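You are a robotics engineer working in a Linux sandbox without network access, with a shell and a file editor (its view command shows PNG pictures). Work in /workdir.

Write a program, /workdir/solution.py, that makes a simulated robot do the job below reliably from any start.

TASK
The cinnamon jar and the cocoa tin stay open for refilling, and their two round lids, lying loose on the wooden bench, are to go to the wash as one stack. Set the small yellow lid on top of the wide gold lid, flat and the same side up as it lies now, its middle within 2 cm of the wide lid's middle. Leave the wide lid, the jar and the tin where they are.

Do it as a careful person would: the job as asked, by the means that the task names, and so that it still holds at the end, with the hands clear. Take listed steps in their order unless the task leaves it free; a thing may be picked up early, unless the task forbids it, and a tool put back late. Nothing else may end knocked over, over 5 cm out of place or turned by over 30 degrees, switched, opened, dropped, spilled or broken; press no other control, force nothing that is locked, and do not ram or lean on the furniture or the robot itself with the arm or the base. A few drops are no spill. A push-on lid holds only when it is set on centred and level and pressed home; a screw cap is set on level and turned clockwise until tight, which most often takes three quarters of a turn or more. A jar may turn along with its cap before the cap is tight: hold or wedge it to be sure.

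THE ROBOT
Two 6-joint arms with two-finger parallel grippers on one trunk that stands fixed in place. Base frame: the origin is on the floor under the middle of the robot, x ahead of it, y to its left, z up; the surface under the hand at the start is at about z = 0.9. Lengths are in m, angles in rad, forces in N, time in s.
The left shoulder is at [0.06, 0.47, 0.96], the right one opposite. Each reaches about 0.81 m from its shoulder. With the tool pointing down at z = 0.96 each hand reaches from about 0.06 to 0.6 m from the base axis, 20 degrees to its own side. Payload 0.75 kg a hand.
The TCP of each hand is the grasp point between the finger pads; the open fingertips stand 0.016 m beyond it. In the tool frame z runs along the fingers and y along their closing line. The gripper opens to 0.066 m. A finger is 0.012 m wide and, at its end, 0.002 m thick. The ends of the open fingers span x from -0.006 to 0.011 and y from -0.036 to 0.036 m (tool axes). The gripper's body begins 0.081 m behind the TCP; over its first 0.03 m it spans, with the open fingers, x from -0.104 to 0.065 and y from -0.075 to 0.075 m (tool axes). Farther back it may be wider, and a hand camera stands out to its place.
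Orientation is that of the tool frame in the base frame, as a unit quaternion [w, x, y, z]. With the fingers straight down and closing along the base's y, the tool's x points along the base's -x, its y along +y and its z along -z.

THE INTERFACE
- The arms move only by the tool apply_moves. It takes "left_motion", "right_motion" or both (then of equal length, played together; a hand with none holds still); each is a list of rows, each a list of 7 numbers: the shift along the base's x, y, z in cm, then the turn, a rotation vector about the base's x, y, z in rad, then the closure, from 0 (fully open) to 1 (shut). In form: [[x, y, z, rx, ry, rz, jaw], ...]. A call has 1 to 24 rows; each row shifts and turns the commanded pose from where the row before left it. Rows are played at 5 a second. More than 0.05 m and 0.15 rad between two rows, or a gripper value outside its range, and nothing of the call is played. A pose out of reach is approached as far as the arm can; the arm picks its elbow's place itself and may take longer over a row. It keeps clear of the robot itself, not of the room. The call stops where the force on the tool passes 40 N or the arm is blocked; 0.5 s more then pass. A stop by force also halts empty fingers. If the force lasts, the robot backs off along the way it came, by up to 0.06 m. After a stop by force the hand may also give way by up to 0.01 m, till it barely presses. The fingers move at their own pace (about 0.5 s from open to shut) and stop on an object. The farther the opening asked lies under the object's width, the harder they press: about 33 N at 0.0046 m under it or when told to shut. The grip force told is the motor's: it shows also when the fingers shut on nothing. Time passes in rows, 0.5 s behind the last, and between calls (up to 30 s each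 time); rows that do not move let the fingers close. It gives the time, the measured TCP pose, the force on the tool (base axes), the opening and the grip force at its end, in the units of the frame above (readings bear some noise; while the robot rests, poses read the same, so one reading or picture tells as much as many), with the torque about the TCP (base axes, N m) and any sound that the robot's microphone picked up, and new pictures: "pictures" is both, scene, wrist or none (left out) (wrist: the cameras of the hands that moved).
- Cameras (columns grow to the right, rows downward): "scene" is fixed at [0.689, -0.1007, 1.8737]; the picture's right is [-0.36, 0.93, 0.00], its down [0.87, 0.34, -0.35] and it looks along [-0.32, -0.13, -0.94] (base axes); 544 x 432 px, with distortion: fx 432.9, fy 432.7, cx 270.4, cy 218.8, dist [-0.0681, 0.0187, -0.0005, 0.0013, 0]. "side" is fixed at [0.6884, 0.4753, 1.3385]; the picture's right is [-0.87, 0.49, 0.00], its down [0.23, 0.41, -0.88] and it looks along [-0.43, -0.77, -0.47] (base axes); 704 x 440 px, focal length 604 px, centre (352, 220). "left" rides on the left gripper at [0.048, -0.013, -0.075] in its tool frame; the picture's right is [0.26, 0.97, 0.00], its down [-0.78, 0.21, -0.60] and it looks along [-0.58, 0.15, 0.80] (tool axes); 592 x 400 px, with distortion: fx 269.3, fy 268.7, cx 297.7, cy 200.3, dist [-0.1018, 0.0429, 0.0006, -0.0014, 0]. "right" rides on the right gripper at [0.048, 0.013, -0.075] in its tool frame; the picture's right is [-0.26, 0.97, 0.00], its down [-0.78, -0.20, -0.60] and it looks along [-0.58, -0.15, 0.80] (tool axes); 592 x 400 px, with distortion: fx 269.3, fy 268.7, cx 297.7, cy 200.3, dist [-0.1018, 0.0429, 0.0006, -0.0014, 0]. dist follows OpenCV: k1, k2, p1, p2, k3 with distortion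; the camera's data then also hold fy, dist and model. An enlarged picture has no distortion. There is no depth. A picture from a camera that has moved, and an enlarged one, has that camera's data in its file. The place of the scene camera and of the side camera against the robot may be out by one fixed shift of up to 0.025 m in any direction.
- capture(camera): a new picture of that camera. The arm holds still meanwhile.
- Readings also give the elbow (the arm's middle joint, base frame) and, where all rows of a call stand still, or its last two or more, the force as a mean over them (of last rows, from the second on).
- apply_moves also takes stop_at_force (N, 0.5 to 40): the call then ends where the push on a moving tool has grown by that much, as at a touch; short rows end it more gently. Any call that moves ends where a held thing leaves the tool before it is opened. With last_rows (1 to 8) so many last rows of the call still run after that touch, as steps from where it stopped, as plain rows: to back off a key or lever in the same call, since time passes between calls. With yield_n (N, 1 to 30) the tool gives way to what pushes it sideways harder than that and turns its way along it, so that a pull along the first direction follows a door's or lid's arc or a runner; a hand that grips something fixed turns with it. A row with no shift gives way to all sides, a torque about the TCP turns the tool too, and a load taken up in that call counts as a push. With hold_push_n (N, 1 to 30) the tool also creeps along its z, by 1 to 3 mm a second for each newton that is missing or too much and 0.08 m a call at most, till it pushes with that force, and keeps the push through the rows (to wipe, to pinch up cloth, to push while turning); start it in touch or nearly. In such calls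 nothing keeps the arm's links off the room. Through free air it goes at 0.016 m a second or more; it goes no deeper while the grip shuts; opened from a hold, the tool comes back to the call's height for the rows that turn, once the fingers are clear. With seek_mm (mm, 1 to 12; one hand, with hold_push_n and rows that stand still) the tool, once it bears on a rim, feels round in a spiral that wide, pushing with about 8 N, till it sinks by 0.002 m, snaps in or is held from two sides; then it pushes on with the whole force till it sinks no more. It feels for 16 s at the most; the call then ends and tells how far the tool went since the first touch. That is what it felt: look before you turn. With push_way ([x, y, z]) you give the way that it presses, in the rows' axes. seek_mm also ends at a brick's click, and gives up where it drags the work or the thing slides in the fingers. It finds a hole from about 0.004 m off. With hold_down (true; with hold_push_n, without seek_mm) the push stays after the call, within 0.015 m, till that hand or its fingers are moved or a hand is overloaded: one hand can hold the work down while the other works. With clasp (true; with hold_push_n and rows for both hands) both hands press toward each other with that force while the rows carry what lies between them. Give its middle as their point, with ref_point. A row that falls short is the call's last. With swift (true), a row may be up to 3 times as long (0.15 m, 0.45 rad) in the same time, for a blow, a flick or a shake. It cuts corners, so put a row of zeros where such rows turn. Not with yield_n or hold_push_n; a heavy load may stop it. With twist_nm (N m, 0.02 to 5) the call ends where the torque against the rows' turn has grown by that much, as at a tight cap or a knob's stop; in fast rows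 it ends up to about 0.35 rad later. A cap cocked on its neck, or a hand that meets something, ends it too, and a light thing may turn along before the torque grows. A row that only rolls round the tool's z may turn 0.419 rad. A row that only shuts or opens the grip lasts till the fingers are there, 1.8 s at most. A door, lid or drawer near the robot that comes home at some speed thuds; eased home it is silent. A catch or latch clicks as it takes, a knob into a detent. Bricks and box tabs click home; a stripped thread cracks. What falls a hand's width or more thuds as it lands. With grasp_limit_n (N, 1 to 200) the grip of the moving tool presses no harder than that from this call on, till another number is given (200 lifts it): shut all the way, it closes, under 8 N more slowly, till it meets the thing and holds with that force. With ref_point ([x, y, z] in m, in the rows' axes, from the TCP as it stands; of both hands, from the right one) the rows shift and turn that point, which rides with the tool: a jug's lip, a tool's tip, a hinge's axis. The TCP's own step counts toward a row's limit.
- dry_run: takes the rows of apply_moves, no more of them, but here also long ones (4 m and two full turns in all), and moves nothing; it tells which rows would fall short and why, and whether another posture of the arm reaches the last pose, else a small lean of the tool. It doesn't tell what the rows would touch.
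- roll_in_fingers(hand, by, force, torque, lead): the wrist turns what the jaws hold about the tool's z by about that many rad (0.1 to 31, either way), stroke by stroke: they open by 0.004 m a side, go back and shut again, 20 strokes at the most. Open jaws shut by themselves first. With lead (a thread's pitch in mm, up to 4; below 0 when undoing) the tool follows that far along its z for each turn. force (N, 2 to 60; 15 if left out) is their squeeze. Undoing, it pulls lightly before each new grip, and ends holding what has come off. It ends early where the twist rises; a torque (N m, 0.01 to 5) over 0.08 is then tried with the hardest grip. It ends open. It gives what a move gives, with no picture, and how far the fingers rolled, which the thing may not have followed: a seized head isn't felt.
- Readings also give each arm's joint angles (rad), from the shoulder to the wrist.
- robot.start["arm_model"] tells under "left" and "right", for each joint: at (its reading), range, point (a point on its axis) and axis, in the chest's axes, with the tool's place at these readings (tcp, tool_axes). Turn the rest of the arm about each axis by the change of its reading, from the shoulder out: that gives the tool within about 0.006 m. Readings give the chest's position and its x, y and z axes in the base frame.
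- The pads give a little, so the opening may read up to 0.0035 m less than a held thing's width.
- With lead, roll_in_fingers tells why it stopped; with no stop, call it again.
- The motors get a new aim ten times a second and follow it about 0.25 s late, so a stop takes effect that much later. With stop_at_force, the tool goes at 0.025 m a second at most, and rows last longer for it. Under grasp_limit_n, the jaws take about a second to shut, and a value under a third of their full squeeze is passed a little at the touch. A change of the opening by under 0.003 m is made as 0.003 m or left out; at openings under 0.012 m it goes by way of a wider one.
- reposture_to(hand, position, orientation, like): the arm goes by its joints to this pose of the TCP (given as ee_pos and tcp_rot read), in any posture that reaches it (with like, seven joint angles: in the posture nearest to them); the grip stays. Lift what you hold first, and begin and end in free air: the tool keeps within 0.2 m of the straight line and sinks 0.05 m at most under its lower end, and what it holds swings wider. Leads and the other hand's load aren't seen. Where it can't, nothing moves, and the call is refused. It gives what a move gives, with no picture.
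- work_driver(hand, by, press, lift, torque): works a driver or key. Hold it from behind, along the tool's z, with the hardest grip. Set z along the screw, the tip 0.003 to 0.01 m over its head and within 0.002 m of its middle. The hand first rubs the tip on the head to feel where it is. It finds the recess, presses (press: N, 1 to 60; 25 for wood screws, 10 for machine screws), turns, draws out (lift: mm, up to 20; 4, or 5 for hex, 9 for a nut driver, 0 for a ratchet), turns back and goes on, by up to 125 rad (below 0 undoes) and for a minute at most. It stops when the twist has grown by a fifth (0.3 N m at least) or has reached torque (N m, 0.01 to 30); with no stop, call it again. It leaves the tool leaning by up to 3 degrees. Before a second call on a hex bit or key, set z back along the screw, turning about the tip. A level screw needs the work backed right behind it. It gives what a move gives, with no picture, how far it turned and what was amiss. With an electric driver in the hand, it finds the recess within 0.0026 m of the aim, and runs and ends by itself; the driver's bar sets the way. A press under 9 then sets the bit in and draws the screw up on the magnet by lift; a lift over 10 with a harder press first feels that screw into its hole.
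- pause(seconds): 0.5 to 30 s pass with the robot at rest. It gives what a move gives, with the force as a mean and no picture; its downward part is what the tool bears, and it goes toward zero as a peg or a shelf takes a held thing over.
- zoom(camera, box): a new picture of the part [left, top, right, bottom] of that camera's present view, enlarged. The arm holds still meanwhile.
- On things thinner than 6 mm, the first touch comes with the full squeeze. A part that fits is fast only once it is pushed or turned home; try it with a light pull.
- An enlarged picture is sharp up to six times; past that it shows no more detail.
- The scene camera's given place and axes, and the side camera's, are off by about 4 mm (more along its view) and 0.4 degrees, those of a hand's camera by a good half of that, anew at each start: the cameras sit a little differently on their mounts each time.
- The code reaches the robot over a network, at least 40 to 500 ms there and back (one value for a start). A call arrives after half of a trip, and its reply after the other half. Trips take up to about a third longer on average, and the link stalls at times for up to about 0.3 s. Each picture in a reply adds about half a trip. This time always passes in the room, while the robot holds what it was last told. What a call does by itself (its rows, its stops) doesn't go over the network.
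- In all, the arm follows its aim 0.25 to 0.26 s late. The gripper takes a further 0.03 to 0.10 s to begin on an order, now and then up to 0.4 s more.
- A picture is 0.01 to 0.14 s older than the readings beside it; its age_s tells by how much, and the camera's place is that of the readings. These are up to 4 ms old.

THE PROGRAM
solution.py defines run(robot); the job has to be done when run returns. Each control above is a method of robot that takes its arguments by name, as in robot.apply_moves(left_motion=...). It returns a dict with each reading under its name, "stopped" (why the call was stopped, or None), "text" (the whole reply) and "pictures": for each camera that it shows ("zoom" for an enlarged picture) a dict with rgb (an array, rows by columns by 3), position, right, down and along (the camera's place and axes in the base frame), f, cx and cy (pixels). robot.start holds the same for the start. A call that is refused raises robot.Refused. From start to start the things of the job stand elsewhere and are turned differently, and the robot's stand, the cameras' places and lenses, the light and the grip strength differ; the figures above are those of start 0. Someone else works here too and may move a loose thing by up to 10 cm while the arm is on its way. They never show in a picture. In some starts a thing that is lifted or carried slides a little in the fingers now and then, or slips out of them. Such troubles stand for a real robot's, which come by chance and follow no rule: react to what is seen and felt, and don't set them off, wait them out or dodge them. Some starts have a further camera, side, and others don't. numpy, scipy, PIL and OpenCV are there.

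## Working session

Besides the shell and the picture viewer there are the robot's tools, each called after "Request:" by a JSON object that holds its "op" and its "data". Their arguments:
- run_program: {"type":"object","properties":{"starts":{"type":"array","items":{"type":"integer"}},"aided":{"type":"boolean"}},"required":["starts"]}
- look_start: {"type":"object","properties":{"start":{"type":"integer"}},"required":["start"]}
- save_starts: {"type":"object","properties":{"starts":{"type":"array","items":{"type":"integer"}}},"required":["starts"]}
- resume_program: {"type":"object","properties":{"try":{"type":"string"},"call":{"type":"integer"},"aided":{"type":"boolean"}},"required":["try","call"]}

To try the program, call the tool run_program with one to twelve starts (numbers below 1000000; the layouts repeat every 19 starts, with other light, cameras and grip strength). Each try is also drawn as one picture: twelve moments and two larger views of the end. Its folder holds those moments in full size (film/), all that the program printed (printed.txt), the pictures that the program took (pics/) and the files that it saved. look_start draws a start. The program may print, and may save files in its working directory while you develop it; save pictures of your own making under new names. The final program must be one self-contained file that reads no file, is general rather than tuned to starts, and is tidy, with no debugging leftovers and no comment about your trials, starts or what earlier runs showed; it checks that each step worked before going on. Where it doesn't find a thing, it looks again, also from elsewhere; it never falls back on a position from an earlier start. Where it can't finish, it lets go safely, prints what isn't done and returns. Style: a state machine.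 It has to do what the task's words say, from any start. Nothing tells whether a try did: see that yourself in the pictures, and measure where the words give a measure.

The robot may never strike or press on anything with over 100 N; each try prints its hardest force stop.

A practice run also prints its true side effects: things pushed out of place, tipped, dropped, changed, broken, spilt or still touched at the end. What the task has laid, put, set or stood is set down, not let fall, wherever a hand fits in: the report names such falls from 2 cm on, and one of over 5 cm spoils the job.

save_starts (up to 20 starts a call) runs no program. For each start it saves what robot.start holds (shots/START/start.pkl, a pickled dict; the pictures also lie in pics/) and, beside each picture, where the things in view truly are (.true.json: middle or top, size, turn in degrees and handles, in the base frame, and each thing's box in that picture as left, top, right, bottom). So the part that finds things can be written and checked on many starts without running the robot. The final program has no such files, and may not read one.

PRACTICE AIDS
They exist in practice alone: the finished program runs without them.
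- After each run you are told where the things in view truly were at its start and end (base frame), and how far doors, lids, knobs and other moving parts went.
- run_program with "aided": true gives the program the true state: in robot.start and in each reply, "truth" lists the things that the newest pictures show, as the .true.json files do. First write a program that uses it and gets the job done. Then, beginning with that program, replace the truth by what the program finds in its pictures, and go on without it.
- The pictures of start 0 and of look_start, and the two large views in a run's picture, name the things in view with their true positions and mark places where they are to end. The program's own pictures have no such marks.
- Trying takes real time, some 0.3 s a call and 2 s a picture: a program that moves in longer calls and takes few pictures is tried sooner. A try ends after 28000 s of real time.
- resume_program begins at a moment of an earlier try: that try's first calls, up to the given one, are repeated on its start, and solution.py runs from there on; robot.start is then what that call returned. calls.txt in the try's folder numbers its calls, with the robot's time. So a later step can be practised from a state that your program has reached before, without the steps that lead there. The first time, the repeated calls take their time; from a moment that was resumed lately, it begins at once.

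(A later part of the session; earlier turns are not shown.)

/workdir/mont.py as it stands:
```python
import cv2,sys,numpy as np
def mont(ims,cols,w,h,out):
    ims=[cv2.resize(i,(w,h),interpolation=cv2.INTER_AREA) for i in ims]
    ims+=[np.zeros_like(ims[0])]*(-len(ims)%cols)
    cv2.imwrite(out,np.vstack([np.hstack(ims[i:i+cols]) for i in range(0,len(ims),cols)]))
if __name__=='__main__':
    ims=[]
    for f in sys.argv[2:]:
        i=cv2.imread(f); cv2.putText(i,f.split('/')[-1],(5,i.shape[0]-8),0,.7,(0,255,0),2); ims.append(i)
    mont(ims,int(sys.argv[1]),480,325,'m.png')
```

View /workdir/m.png

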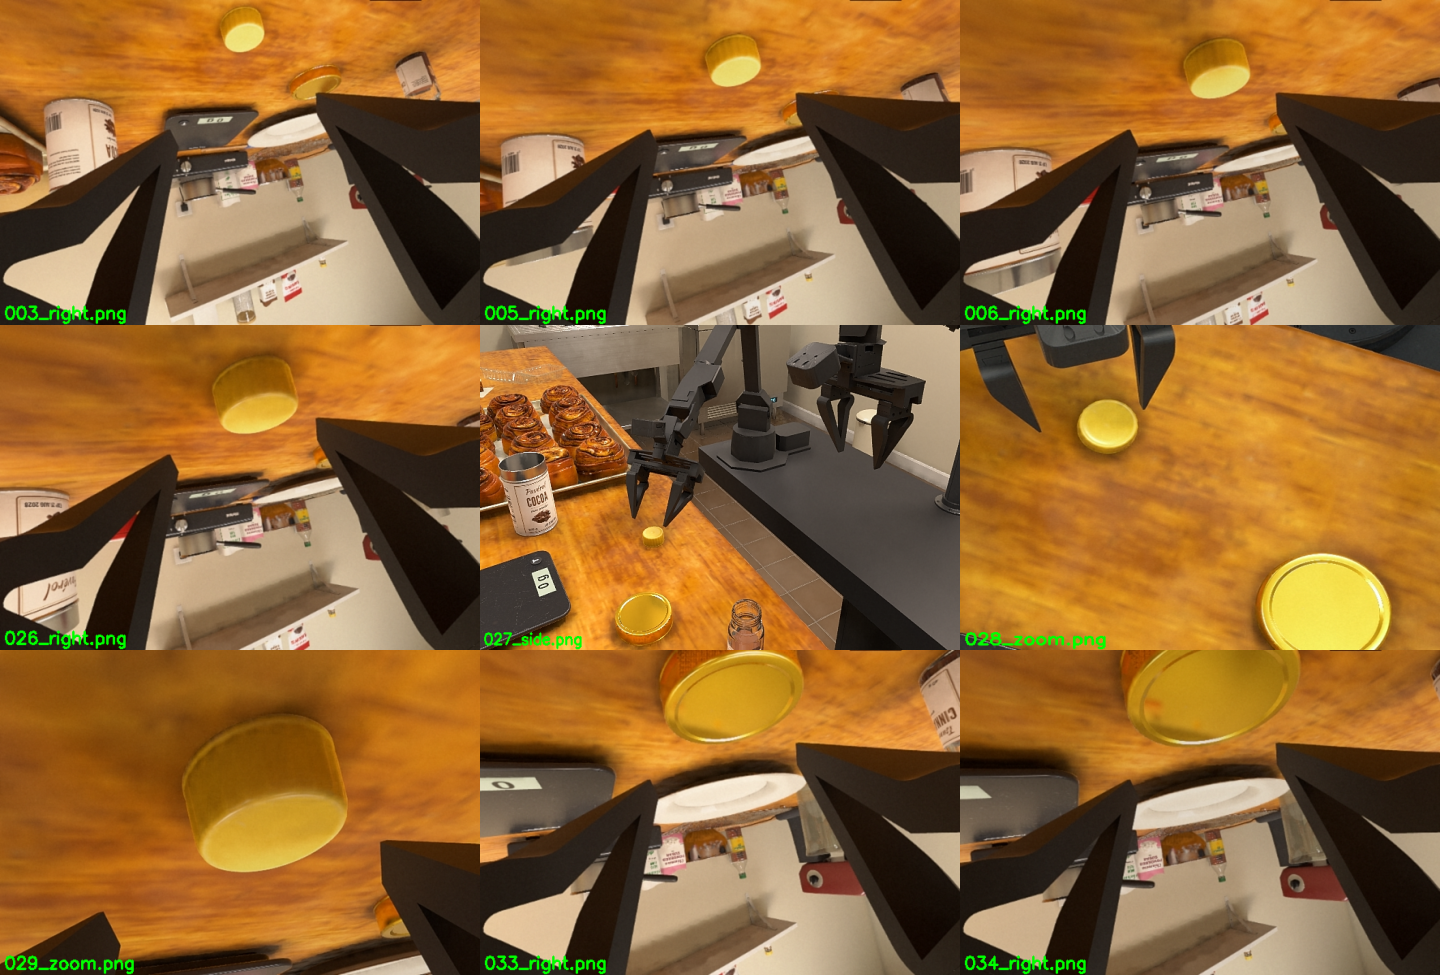

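```bash
cd /workdir; cat > feat.py <<'E'
import cv2,numpy as np,pickle
from mont import mont
ims=[]
def add(rgb):
    a=cv2.GaussianBlur(rgb.astype(np.float32),(0,0),.8)
    R,G,B=a[...,0],a[...,1],a[...,2]
    f1=G/(R+1); f2=(G-B)/(np.maximum(R-B,0)+10); f3=R-G
    cm=lambda f,lo,hi: cv2.applyColorMap(np.clip((f-lo)/(hi-lo)*255,0,255).astype(np.uint8),cv2.COLORMAP_TURBO)
    ims.extend([rgb[:,:,::-1],cm(f1,.4,1.05),cm(f2,.2,1.),cm(-f3,-110,0)])
L=pickle.load(open('runs/002_start0/log.pkl','rb'))
for i in(5,23,29): add(L[i]['pictures']['right']['rgb'][0:180,160:460])
for s,box in((12,(130,110)),(14,(240,200)),(9,(250,170))):
    d=pickle.load(open(f'shots/{s}/start.pkl','rb')); add(d['pictures']['scene']['rgb'][box[0]:box[0]+150,box[1]:box[1]+250])
mont(ims,4,350,210,'m.png')
ims=[]
for s in range(8):
    d=pickle.load(open(f'shots/{s}/start.pkl','rb'))
    ims.append(d['pictures']['right']['rgb'][100:200,190:420,::-1])
mont(ims[1:5:2]+[ims[4],L[5]['pictures']['right']['rgb'][100:200,190:420,::-1]],2,690,300,'m2.png')
E
python3 feat.py
```

```text
(no output)
```

View /workdir/m.png

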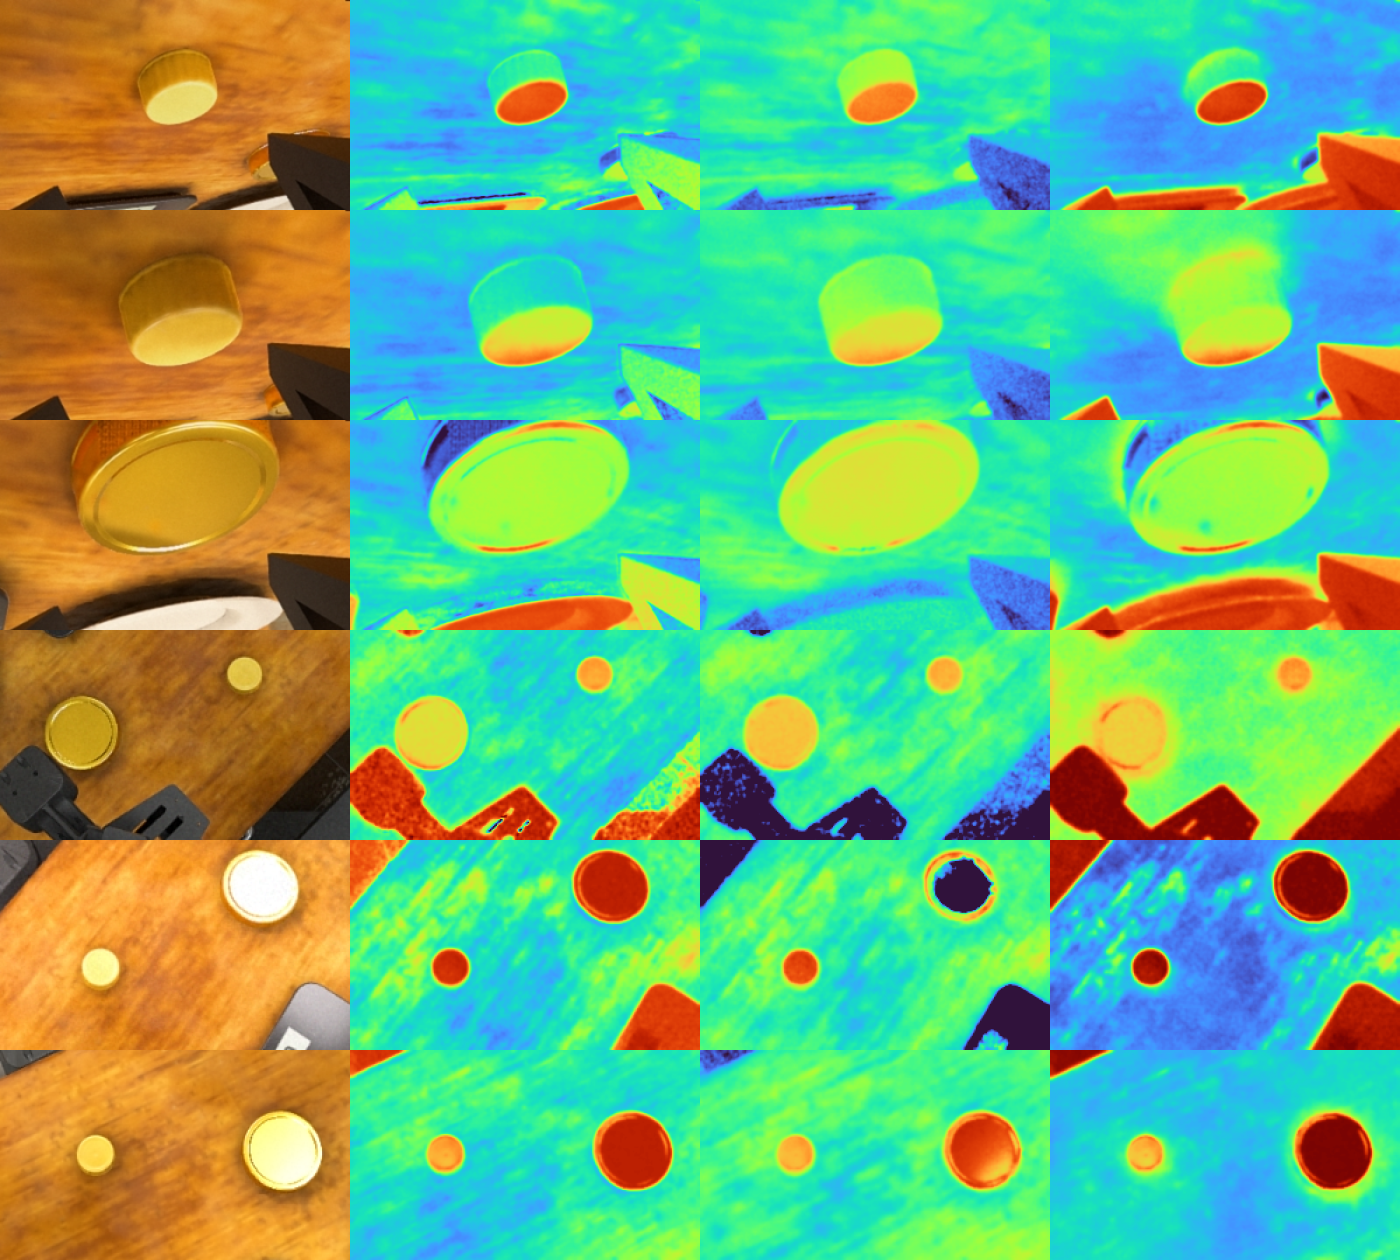

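View /workdir/m2.png

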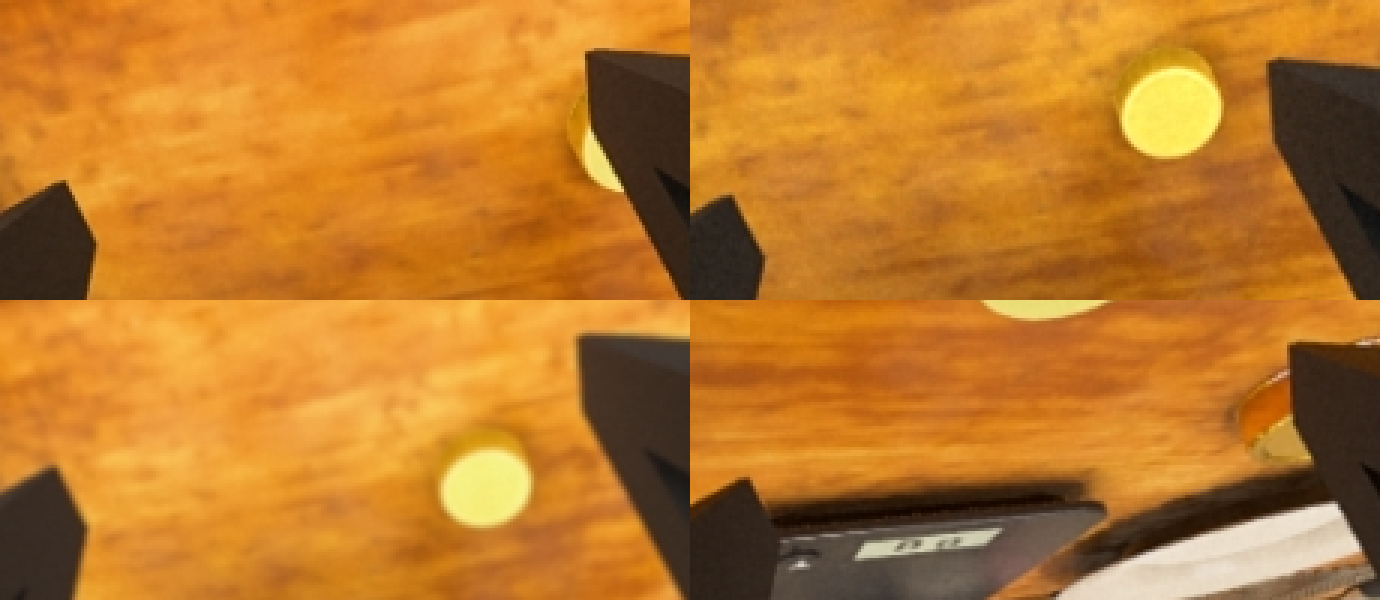

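```bash
cd /workdir; cat > solution.py <<'E'
import numpy as np, pickle
from scipy.spatial.transform import Rotation as Rot
LOG=[]
def rot(q): return Rot.from_quat([q[1],q[2],q[3],q[0]]).as_matrix()
def tool(yaw,lean):
    return Rot.from_euler('z',yaw).as_matrix()@Rot.from_euler('y',-lean).as_matrix()@np.diag([-1.,1,-1])
def run(robot):
    try: run_(robot)
    finally: pickle.dump(LOG,open('log.pkl','wb'))
def run_(robot):
    st={'r':robot.start}; LOG.append(dict(robot.start,tag='start'))
    up=np.array([0,0,1.])
    tr=robot.start['truth']; tr=tr['things'] if isinstance(tr,dict) else tr
    lids=sorted([t for t in tr if t['name']=='lid'],key=lambda t:t['size'][0])
    small=np.array(lids[0]['centre']); wide=np.array(lids[-1]['centre'])
    SH={'right':np.array([.06,-.47,.96]),'left':np.array([.06,.47,.96])}
    far={h:max(np.linalg.norm((p-SH[h])[:2]) for p in(small,wide)) for h in SH}
    hand=min(far,key=far.get); sh=SH[hand]
    lean=next(l for l in np.radians(np.arange(20,60)) if np.hypot(far[hand]-.209*np.sin(l),.209*np.cos(l)+.0)<.595)
    P={h:np.array(robot.start[h+'_ee_pos']) for h in SH}; RR={h:rot(robot.start[h+'_tcp_rot']) for h in SH}
    def go(p,R,jaw,pics='none',step=.03,tag='',hand=hand,**k):
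        d=p-P[hand]; w=Rot.from_matrix(R@RR[hand].T).as_rotvec()
        n=int(max(1,np.ceil(np.linalg.norm(d)/step),np.ceil(np.linalg.norm(w)/.12)))
        rows=[[*(d/n*100),*(w/n),jaw]]*n+[[0]*6+[jaw]]
        for i in range(0,len(rows),24):
            r=robot.apply_moves(**{hand+'_motion':[list(map(float,x)) for x in rows[i:i+24]]},pictures=pics,**k)
        P[hand]=p.copy();RR[hand]=R;st['r']=r; LOG.append(dict(r,tag=tag,hand=hand,cmd=(p.copy(),R)))
        print(len(LOG)-1,tag,'err',((np.array(r[hand+'_ee_pos'])-p)*1000).round(1),'F',r[hand+'_force'],'w',r[hand+'_grip_width'],r[hand+'_gripper_force'],r['stopped'],file=out)
        return r
    out=open('out.txt','w')
    def to(p,R,jaw,pics='none',step=.01,tag='',**k):
        return go(p+P[hand]-np.array(st['r'][hand+'_ee_pos']),R,jaw,pics,step,tag,**k)
    def zoom(cam,p,half,tag):
        c=robot.start['pictures'][cam]; d=p-c['position']; z=d@c['along']
        u=c['cx']+c['f']*(d@c['right'])/z; v=c['cy']+c['f']*(d@c['down'])/z; s=c['f']*half/z; H,W=c['rgb'].shape[:2]
        try: LOG.append(dict(robot.zoom(camera=cam,box=[int(max(0,u-s*1.25)),int(max(0,v-s)),int(min(W,u+s*1.25)),int(min(H,v+s))]),tag=tag))
        except robot.Refused as e: print(e)
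    for h,s in(('left',1),('right',-1)):
        go(P[h]*[1,1,0]+up*1.14,RR[h],0,hand=h)
        go(np.array([.27,s*.42,1.14]),tool(-s*.23,0),0,'both',hand=h,step=.04,tag='park')
    zoom('scene',(small+wide)/2,.16,'both')
    yaw=np.arctan2(*(small-sh)[1::-1]); R=tool(yaw,lean); z=R[:,2]
    g=small+up*.006-z*.009
    go(g-z*.12+up*.08,R,0)
    go(g-z*.10+up*.01,R,0,'wrist',tag='s')
    to(g-z*.06+up*.005,R,0,'wrist',tag='s')
    to(g-z*.03,R,0,'wrist',tag='s')
    to(g-z*.012,R,0,'wrist',tag='s')
    to(g,R,0,'wrist',tag='s0')
    zoom('side',small,.06,'sideg')
    go(P[hand],R,1,'wrist',tag='shut',grasp_limit_n=20)
    go(P[hand],R,1,'wrist',tag='shut')
    to(g+up*.04,R,1,'wrist',tag='lift')
    to(g+up*.04,R,1,'wrist',tag='lift')
    yaw=np.arctan2(*(wide-sh)[1::-1]); R=tool(yaw,lean); z=R[:,2]; f=np.array([np.cos(yaw),np.sin(yaw),0])
    g=wide+up*.024-z*.009
    to(g-f*.07+up*.025,R,1,'wrist',step=.02,tag='w')
    to(g-f*.04+up*.025,R,1,'wrist',tag='w')
    to(g-f*.015+up*.015,R,1,'both',tag='w')
    to(g-f*.004+up*.006,R,1,'wrist',tag='w')
    to(g,R,1,'wrist',tag='w0')
    to(g-up*.003,R,1,'wrist',tag='w0')
    zoom('side',wide,.06,'sidep')
    go(P[hand],R,0,'wrist',tag='open')
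    to(g-z*.05+up*.02,R,0,'wrist',tag='v')
    to(g-z*.10,R,0,'wrist',tag='v')
    go(g-z*.12+up*.08,R,0)
    s=np.sign(sh[1]); go(np.array([.27,s*.42,1.14]),tool(-s*.23,0),0,'scene',step=.04,tag='end')
    zoom('scene',wide,.07,'endz'); zoom('side',wide,.05,'ends')
    out.close(); print(hand,np.degrees(lean))
E
```

```text
(no output)
```

Request:
{"op": "run_program", "data": {"starts": [0,7,12,14], "aided": true}}

```text
start 0: the program ran to its end; ended at 48 s after 30 calls; force stops 0; side effects: none; picture: runs/003_start0/film.png
truly, at the start (base frame, m): lid middle [0.5, -0.14, 0.909], turned -90.0 degrees; lid middle [0.58, 0.03, 0.909], turned -90.0 degrees; cinnamon roll middle [0.505, -0.817, 0.929]; cinnamon roll middle [0.515, -0.695, 0.932]; cinnamon jar middle [0.499, 0.171, 0.95], turned 70.0 degrees; cinnamon roll middle [0.519, -0.568, 0.93]; cinnamon roll middle [0.502, -0.961, 0.929]; cinnamon roll middle [0.649, -0.682, 0.933]; cinnamon roll middle [0.511, -0.449, 0.931]; sheet pan middle [0.65, -0.7, 0.912], turned -90.0 degrees; cinnamon roll middle [0.653, -0.831, 0.929]; baking paper middle [0.655, -0.695, 0.902], its own corners [[0.452, -0.389, 0.902], [0.45, -1.0, 0.902], [0.857, -1.0, 0.902], [0.857, -0.389, 0.902]], 100% lying open; cinnamon roll middle [0.642, -0.568, 0.929]; cinnamon roll middle [0.665, -0.946, 0.931]
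truly, at the end (base frame, m): lid middle [0.582, 0.022, 0.927], turned -82.0 degrees; lid middle [0.578, 0.028, 0.909], turned -90.0 degrees; cinnamon roll middle [0.511, -0.449, 0.931]; cinnamon roll middle [0.519, -0.568, 0.93]; cinnamon jar middle [0.499, 0.171, 0.95], turned 70.0 degrees; cinnamon roll middle [0.644, -0.447, 0.932]; cinnamon roll middle [0.515, -0.695, 0.932]
truly, parts that move: kitchen scale tare button slides from 0 (shut) to 2 (open) mm: -0 at the start, -0 to -0 on the way, -0 at the end; utensil drawer slides from 0 (shut) to 380 (open) mm: 0 at the start, 0 to 0 on the way, 0 at the end; induction plate heat dial turns from 210 (shut) to 0 (open) degrees: 210 at the start, 210 to 210 on the way, 210 at the end
right 45.0

start 7: the program ran to its end; ended at 47 s after 30 calls; force stops 0; side effects: none; picture: runs/003_start7/film.png
truly, at the start (base frame, m): lid middle [0.5, -0.09, 0.909], turned -90.0 degrees; lid middle [0.58, 0.08, 0.909], turned -90.0 degrees; cinnamon roll middle [0.505, -0.767, 0.929]; cinnamon roll middle [0.515, -0.645, 0.932]; cinnamon roll middle [0.502, -0.911, 0.929]; cinnamon roll middle [0.519, -0.518, 0.93]; cinnamon roll middle [0.649, -0.632, 0.933]; cinnamon roll middle [0.653, -0.781, 0.929]; sheet pan middle [0.65, -0.65, 0.912], turned -90.0 degrees; baking paper middle [0.655, -0.645, 0.902], its own corners [[0.452, -0.339, 0.902], [0.45, -0.95, 0.902], [0.857, -0.95, 0.902], [0.857, -0.339, 0.902]], 100% lying open; cinnamon roll middle [0.511, -0.399, 0.931]; cinnamon roll middle [0.642, -0.518, 0.929]; cinnamon roll middle [0.665, -0.896, 0.931]; cinnamon jar middle [0.579, 0.322, 0.95], turned -177.0 degrees; utensil drawer middle [0.571, 0.1, 0.765], slid to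 0.0 (shut 0.0, open 0.38)
truly, at the end (base frame, m): lid middle [0.581, 0.083, 0.927], turned -74.0 degrees; lid middle [0.581, 0.079, 0.909], turned -90.0 degrees; cinnamon roll middle [0.511, -0.399, 0.931]; cinnamon roll middle [0.519, -0.518, 0.93]; cinnamon jar middle [0.579, 0.322, 0.95], turned -177.0 degrees; cinnamon roll middle [0.515, -0.645, 0.932]; cinnamon roll middle [0.644, -0.397, 0.932]; cinnamon roll middle [0.642, -0.518, 0.929]
truly, parts that move: utensil drawer slides from 0 (shut) to 380 (open) mm: 0 at the start, 0 to 0 on the way, 0 at the end; kitchen scale tare button slides from 0 (shut) to 2 (open) mm: -0 at the start, -0 to -0 on the way, -0 at the end
left 42.0

start 12: the program ran to its end; ended at 43 s after 30 calls; force stops 0; side effects: none; picture: runs/003_start12/film.png
truly, at the start (base frame, m): lid middle [0.35, -0.14, 0.909], turned -90.0 degrees; lid middle [0.43, 0.03, 0.909], turned -90.0 degrees; cocoa tin middle [0.499, -0.292, 0.963], turned -114.0 degrees; cinnamon jar middle [0.311, 0.241, 0.95], turned 76.0 degrees; kitchen scale tare button middle [0.547, -0.159, 0.919], slid to -0.0 (shut 0.0, open 0.002); cinnamon roll middle [0.361, -0.449, 0.931]; cinnamon roll middle [0.494, -0.446, 0.932]; utensil drawer middle [0.421, 0.05, 0.765], slid to 0.0 (shut 0.0, open 0.38); kitchen scale middle [0.63, -0.1, 0.909], turned -87.0 degrees; cinnamon roll middle [0.369, -0.568, 0.93]; cinnamon roll middle [0.637, -0.443, 0.931]; dinner plate middle [0.635, 0.155, 0.912], turned -90.0 degrees; cinnamon roll middle [0.492, -0.568, 0.929]
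truly, at the end (base frame, m): lid middle [0.432, 0.029, 0.927], turned -84.0 degrees; lid middle [0.43, 0.03, 0.909], turned -90.0 degrees; cinnamon roll middle [0.361, -0.449, 0.931]; cinnamon roll middle [0.369, -0.568, 0.93]; cinnamon jar middle [0.311, 0.241, 0.95], turned 76.0 degrees; cinnamon roll middle [0.494, -0.446, 0.932]; cocoa tin middle [0.499, -0.292, 0.963], turned -114.0 degrees; cinnamon roll middle [0.492, -0.568, 0.929]; cinnamon roll middle [0.365, -0.695, 0.932]; dial middle [0.54, 0.55, 0.948], turned to 0.0 degrees (shut 0.0, open 355.0); measuring jug middle [0.59, 0.4, 0.972], turned 110.0 degrees; kitchen timer middle [0.54, 0.55, 0.917], turned -80.0 degrees; cinnamon roll middle [0.499, -0.682, 0.933]; cinnamon roll middle [0.637, -0.443, 0.931]; sheet pan middle [0.5, -0.7, 0.912], turned -90.0 degrees; baking paper middle [0.505, -0.695, 0.902], its own corners [[0.302, -0.389, 0.902], [0.3, -1.0, 0.902], [0.707, -1.0, 0.902], [0.707, -0.389, 0.902]], 100% lying open
truly, parts that move: kitchen scale tare button slides from 0 (shut) to 2 (open) mm: -0 at the start, -0 to -0 on the way, -0 at the end; utensil drawer slides from 0 (shut) to 380 (open) mm: 0 at the start, 0 to 0 on the way, 0 at the end; dial turns from 0 (shut) to 355 (open) degrees: 0 at the start, 0 to 0 on the way, 0 at the end; tool drawer slides from 0 (shut) to 380 (open) mm: 0 at the start, 0 to 0 on the way, 0 at the end
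right 20.0

start 14: the program ran to its end; ended at 55 s after 30 calls; force stops 0; side effects: none; picture: runs/003_start14/film.png
truly, at the start (base frame, m): lid middle [0.45, -0.14, 0.909], turned -90.0 degrees; lid middle [0.53, 0.03, 0.909], turned -90.0 degrees; cinnamon jar middle [0.468, 0.119, 0.95], turned 141.0 degrees; cinnamon roll middle [0.461, -0.449, 0.931]; utensil drawer middle [0.521, 0.05, 0.765], slid to 0.0 (shut 0.0, open 0.38); kitchen scale tare button middle [0.647, -0.159, 0.919], slid to -0.0 (shut 0.0, open 0.002); cinnamon roll middle [0.594, -0.446, 0.932]; cinnamon roll middle [0.469, -0.568, 0.93]
truly, at the end (base frame, m): lid middle [0.529, 0.029, 0.927], turned -80.0 degrees; lid middle [0.527, 0.03, 0.909], turned -90.0 degrees; cinnamon roll middle [0.461, -0.449, 0.931]; cinnamon roll middle [0.469, -0.568, 0.93]; cinnamon roll middle [0.594, -0.446, 0.932]; cinnamon roll middle [0.465, -0.695, 0.932]; cinnamon roll middle [0.592, -0.568, 0.929]; cinnamon jar middle [0.468, 0.119, 0.95], turned 141.0 degrees; dial middle [0.64, 0.55, 0.948], turned to 0.0 degrees (shut 0.0, open 355.0)
truly, parts that move: utensil drawer slides from 0 (shut) to 380 (open) mm: 0 at the start, 0 to 0 on the way, 0 at the end; kitchen scale tare button slides from 0 (shut) to 2 (open) mm: -0 at the start, -0 to -0 on the way, -0 at the end; dial turns from 0 (shut) to 355 (open) degrees: 0 at the start, 0 to 0 on the way, 0 at the end; induction plate heat dial turns from 210 (shut) to 0 (open) degrees: 210 at the start, 210 to 210 on the way, 210 at the end
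right 35.0
```

```bash
cd /workdir; cat runs/003_start7/out.txt | sed -n 5,24p; cat > show.py <<'E'
import cv2,numpy as np,pickle,sys
from mont import mont
ims=[]
for s in (0,7,12,14):
    L=pickle.load(open(f'runs/003_start{s}/log.pkl','rb'))
    for i in map(int,sys.argv[1:]):
        r=L[i]; p=r['pictures']; 
        im=p['zoom']['rgb'] if 'zoom' in p else p[r['hand']]['rgb'][0:250,130:470]
        im=cv2.resize(im[:,:,::-1],(310,228),interpolation=cv2.INTER_AREA); cv2.putText(im,f"{s}:{i} {r['tag']}",(5,220),0,.5,(0,255,0),1); ims.append(im)
mont(ims,len(sys.argv)-1,310,228,'m.png')
E
python3 show.py 9 11 12 14 16; mv m.png m2.png; python3 show.py 17 19 21 26 29
```

```text
6  err [-0.5  4.  -3.7] F [-12.7, 15.3, -6.6] w 0.0661 0.1 None
7 s err [0.3 3.2 0.9] F [0.8, 0.0, 5.1] w 0.0661 0.0 None
8 s err [-2.1  4.7 -5. ] F [-12.1, 17.0, -0.8] w 0.0661 0.0 None
9 s err [-2.3  3.5 -4.2] F [-16.1, 20.7, -2.2] w 0.0661 0.2 None
10 s err [-2.7  2.7 -4.2] F [-17.8, 22.4, -2.1] w 0.0661 0.0 None
11 s0 err [-3.7  2.5 -4.7] F [-18.3, 22.6, -2.5] w 0.0661 0.0 None
13 shut err [-3.3  2.1 -5.1] F [6.1, -6.7, 4.3] w 0.0383 18.1 None
14 shut err [-3.4  2.  -5.3] F [4.7, -6.7, 5.1] w 0.0383 18.8 None
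15 lift err [ -3.8   1.1 -15.5] F [-14.4, 16.7, -4.9] w 0.0383 18.3 None
16 lift err [ -3.9   0.8 -14.8] F [-13.7, 16.9, -5.8] w 0.0383 17.8 None
17 w err [ -2.2   0.9 -18.5] F [15.0, -11.5, -0.3] w 0.0383 17.8 None
18 w err [-2.5  4.2 -3.1] F [-14.5, 10.9, -2.4] w 0.0383 17.5 None
19 w err [-3.4  5.5 -3.6] F [-13.2, 11.1, -0.9] w 0.0383 17.8 None
20 w err [-2.   4.6 -3.2] F [-15.3, 13.8, -2.0] w 0.0383 17.3 None
21 w0 err [-2.9  4.9 -3. ] F [-14.2, 11.6, 1.0] w 0.0383 17.5 None
22 w0 err [-2.7  4.1  0. ] F [-13.6, 10.5, 2.6] w 0.0383 17.5 None
24 open err [-2.2  4.  -1.4] F [-5.7, 5.6, 3.4] w 0.0661 0.2 None
25 v err [ -0.3   0.5 -21.7] F [15.7, -12.3, -1.4] w 0.0661 0.1 None
26 v err [  0.8  -1.1 -17.8] F [14.4, -11.5, 0.2] w 0.0661 0.1 None
27  err [  1.6  -2.2 -21.2] F [0.0, -0.8, -7.8] w 0.0661 0.0 None
```

View /workdir/m2.png

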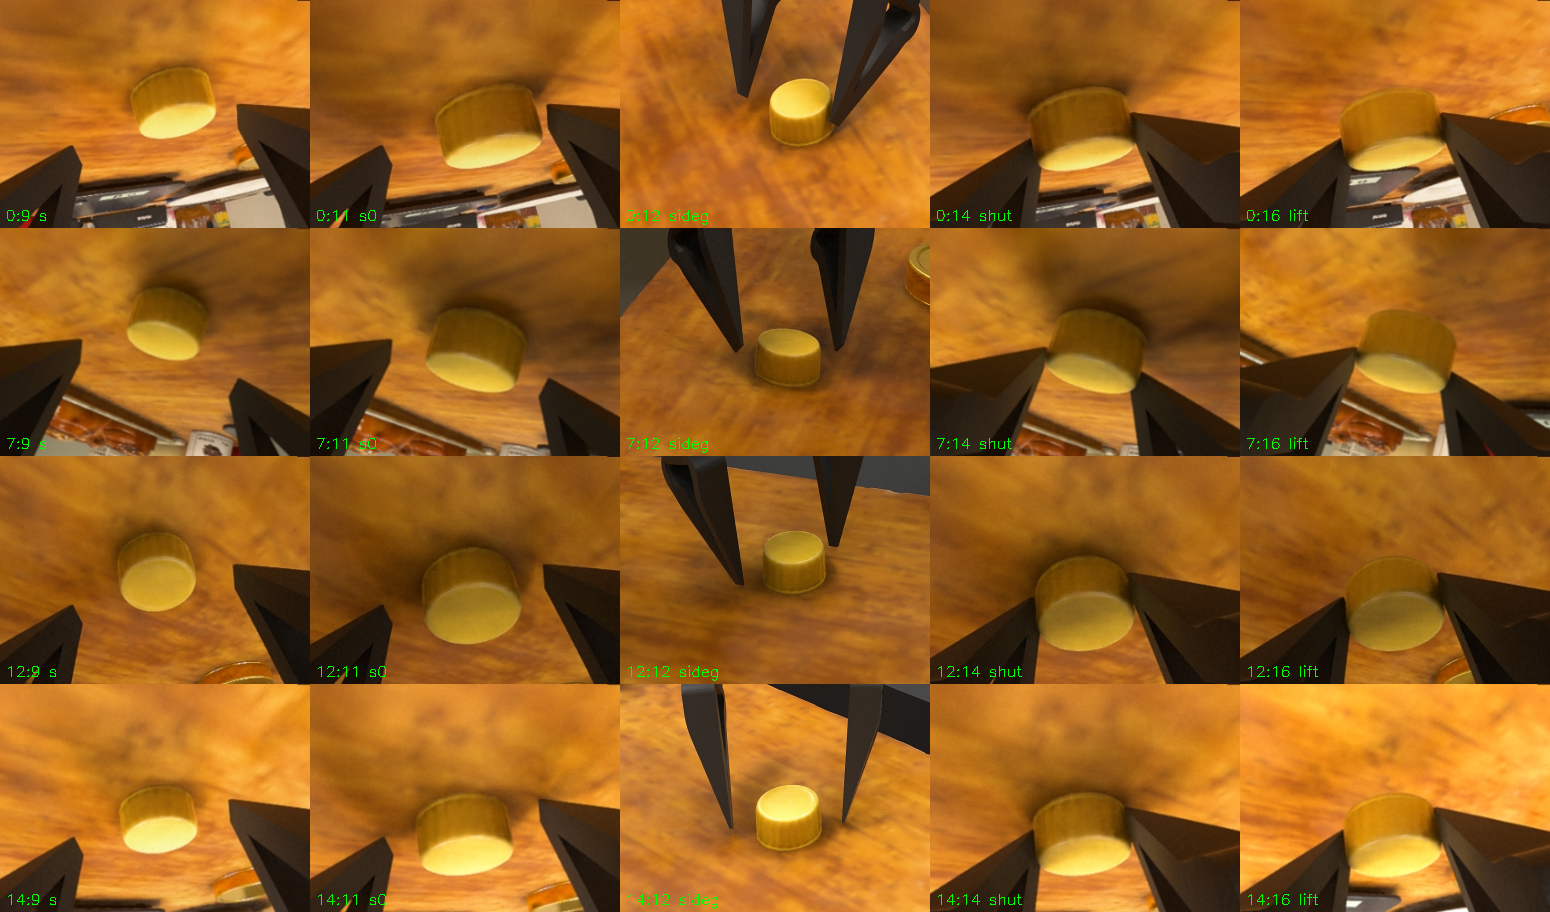

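View /workdir/m.png

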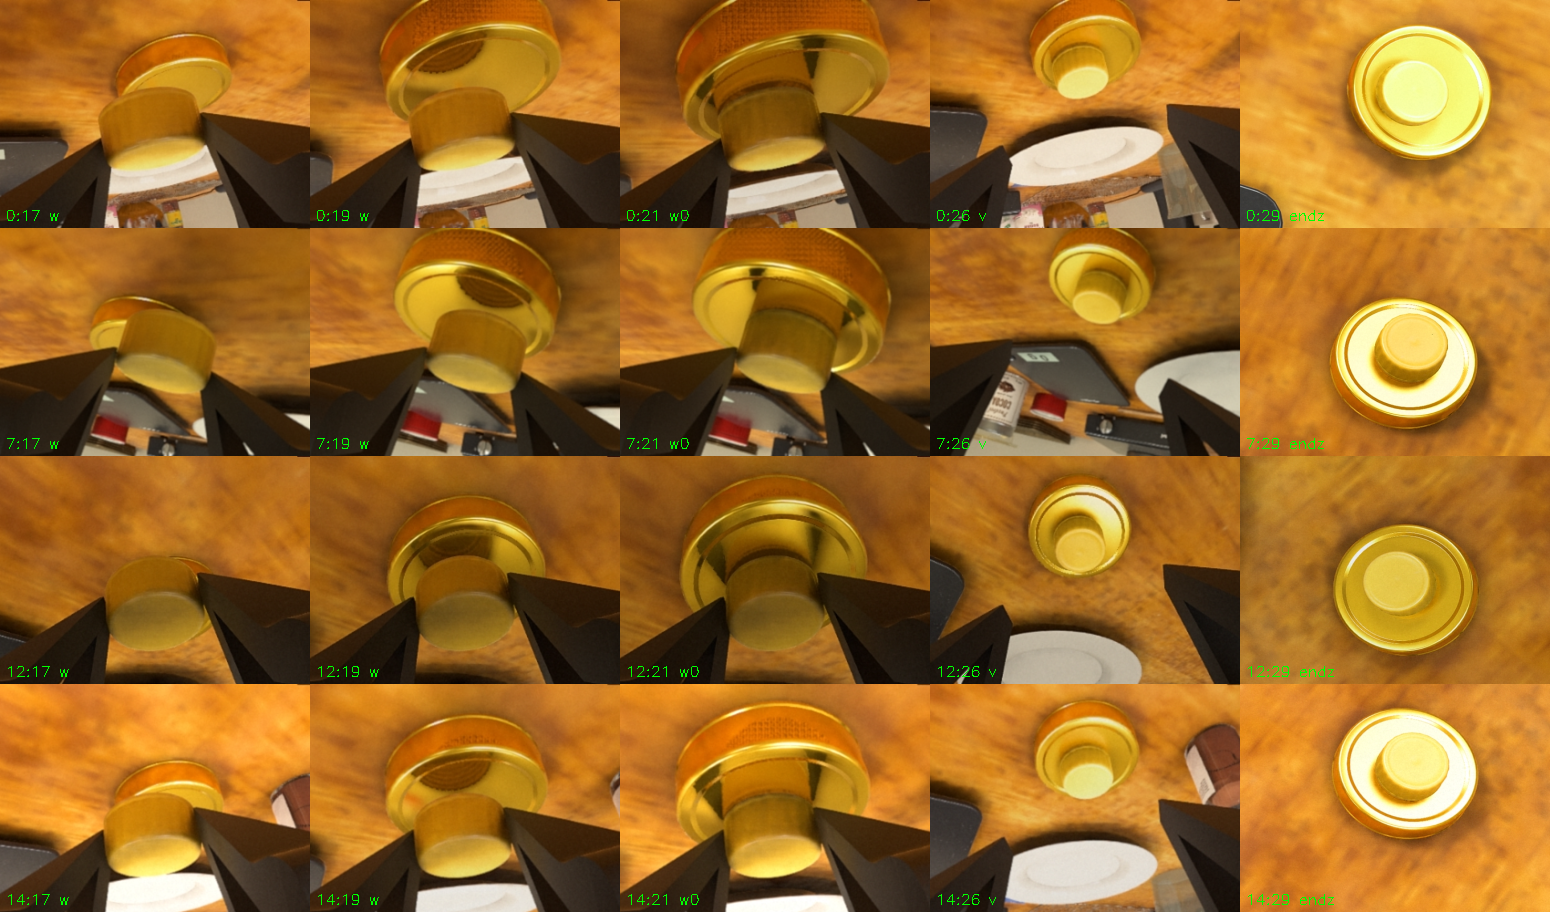

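```bash
cd /workdir; cat > fr.py <<'E'
import numpy as np,pickle
from scipy.spatial.transform import Rotation as Rot
import matplotlib; matplotlib.use('Agg'); import matplotlib.pyplot as plt
def rot(q): return Rot.from_quat([q[1],q[2],q[3],q[0]]).as_matrix()
def ik(p,R,sh):
    L1,L2,L3=.3058,.3,.2
    w=p-L3*R[:,2]-sh; yaw=np.arctan2(w[1],w[0]); r=np.hypot(w[0],w[1]); d=np.hypot(r,w[2])
    a=np.arctan2(w[2],r)+np.arccos((L1*L1+d*d-L2*L2)/(2*L1*d)); b=np.arctan2(w[2],r)-np.arccos((L2*L2+d*d-L1*L1)/(2*L2*d))
    f=np.array([np.cos(yaw),np.sin(yaw),0]); c=np.arctan2(R[2,2],R[:,2]@f)
    return np.array([yaw,a,b-a,c-b]),r
fig,ax=plt.subplots(2,4,figsize=(15,7))
for s,mk in zip((0,7,12,14),'ox+s'):
    L=[r for r in pickle.load(open(f'runs/003_start{s}/log.pkl','rb')) if 'cmd' in r][4:]
    h=L[0]['hand']; sh=np.array([.06,.47 if h=='left' else -.47,.96]); prev=None
    for r in L:
        qm,rr=ik(np.array(r[h+'_ee_pos']),rot(r[h+'_tcp_rot']),sh); qc,_=ik(*r['cmd'],sh)
        if prev is not None and r['tag'] not in('shut','open'):
            for j in range(4):
                dq=qm[j]-prev[j]
                ax[0,j].plot(rr,(qm-qc)[j]*1000,mk,c='r' if dq>.004 else 'b' if dq<-.004 else 'gray')
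                ax[1,j].plot(np.clip(dq,-.15,.15),(qm-qc)[j]*1000,mk,c='k')
        prev=qm
for a in ax.flat:a.grid()
plt.tight_layout();plt.savefig('m.png',dpi=85)
E
python3 fr.py
```

```text
Traceback (most recent call last):
  File "/workdir/fr.py", line 3, in <module>
    import matplotlib; matplotlib.use('Agg'); import matplotlib.pyplot as plt
    ^^^^^^^^^^^^^^^^^
ModuleNotFoundError: No module named 'matplotlib'
```

View /workdir/m.png

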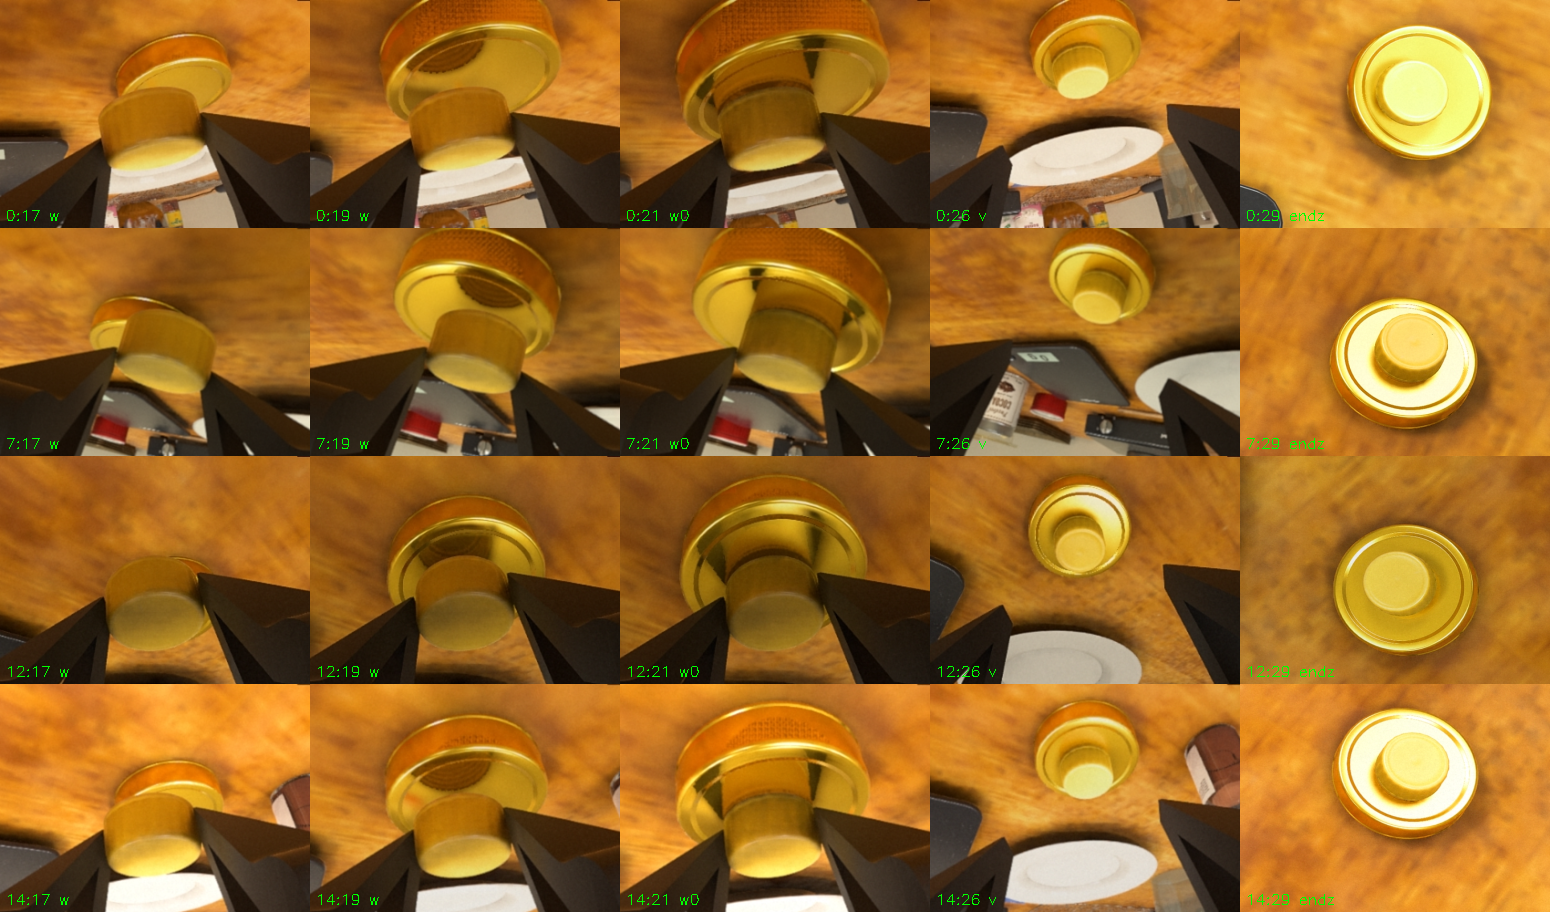

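```bash
cd /workdir; sed -i '/matplotlib/d; /^fig,ax/,$d' fr.py; cat >> fr.py <<'E'
if __name__=='__main__':
  for s in (0,7,12,14):
    L=[r for r in pickle.load(open(f'runs/003_start{s}/log.pkl','rb')) if 'cmd' in r][4:]
    h=L[0]['hand']; sh=np.array([.06,.47 if h=='left' else -.47,.96]); prev=None; D=[]
    for r in L:
        qm,rr=ik(np.array(r[h+'_ee_pos']),rot(r[h+'_tcp_rot']),sh); qc,_=ik(*r['cmd'],sh)
        if prev is not None and r['tag'] not in('shut','open','end'): D.append((qm-prev,(qm-qc)*1000))
        prev=qm
    dq=np.array([d[0] for d in D]); e=np.array([d[1] for d in D])
    print(s,h)
    for j in range(4): print('  j',j,'+',e[dq[:,j]>.004,j].round().astype(int),'-',e[dq[:,j]<-.004,j].round().astype(int))
E
python3 fr.py
```

```text
0 right
  j 0 + [5 0 1] - []
  j 1 + [-30 -30 -42 -43 -44] - [ 6 12  7  9  8  8  9  8  1  2]
  j 2 + [-14 -12 -16 -16 -11 -11 -27 -33 -34 -22 -24 -20  -5] - [ 7 -3  5]
  j 3 + [-9 -9 -6 -4 -5] - [ 1  1 17 17 22 16  7  4]
7 left
  j 0 + [7] - [ 9 10]
  j 1 + [-26 -29 -28 -30] - [ 7  9 12 11 16  5  9 12  9 11]
  j 2 + [-24 -33 -29 -41 -52 -67 -21 -25 -23 -23 -10] - [ -6  -6 -12  -5]
  j 3 + [-6 -3 -7 -2 -3] - [10  6 14 24 34  3  8  2 -1]
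12 right
  j 0 + [-4 -7] - [-7]
  j 1 + [-18 -16 -46 -51] - [14 16 20 21 21  8 11 14 11 13 15]
  j 2 + [-15 -15 -11 -21 -34 -24 -29   3  13] - [ 7 -2 -6 -6 -6]
  j 3 + [-8 -4 -5 -4 -4  8 13] - [ 0  0  1  9 19 10 -5 -8]
14 right
  j 0 + [-8 -9] - []
  j 1 + [-26 -26 -31 -32  11] - [11 17 17 16 17 11 16 21 23 24]
  j 2 + [-23 -21 -22 -20 -18 -28 -39 -51 -57 -58 -35] - [  1 -10 -28 -19]
  j 3 + [-7 -6 -4 -5 -6] - [ 1 -2 11 18 25 26 27 19 15 18]/workdir/fr.py:7: RuntimeWarning: invalid value encountered in arccos
  a=np.arctan2(w[2],r)+np.arccos((L1*L1+d*d-L2*L2)/(2*L1*d)); b=np.arctan2(w[2],r)-np.arccos((L2*L2+d*d-L1*L1)/(2*L2*d))
```

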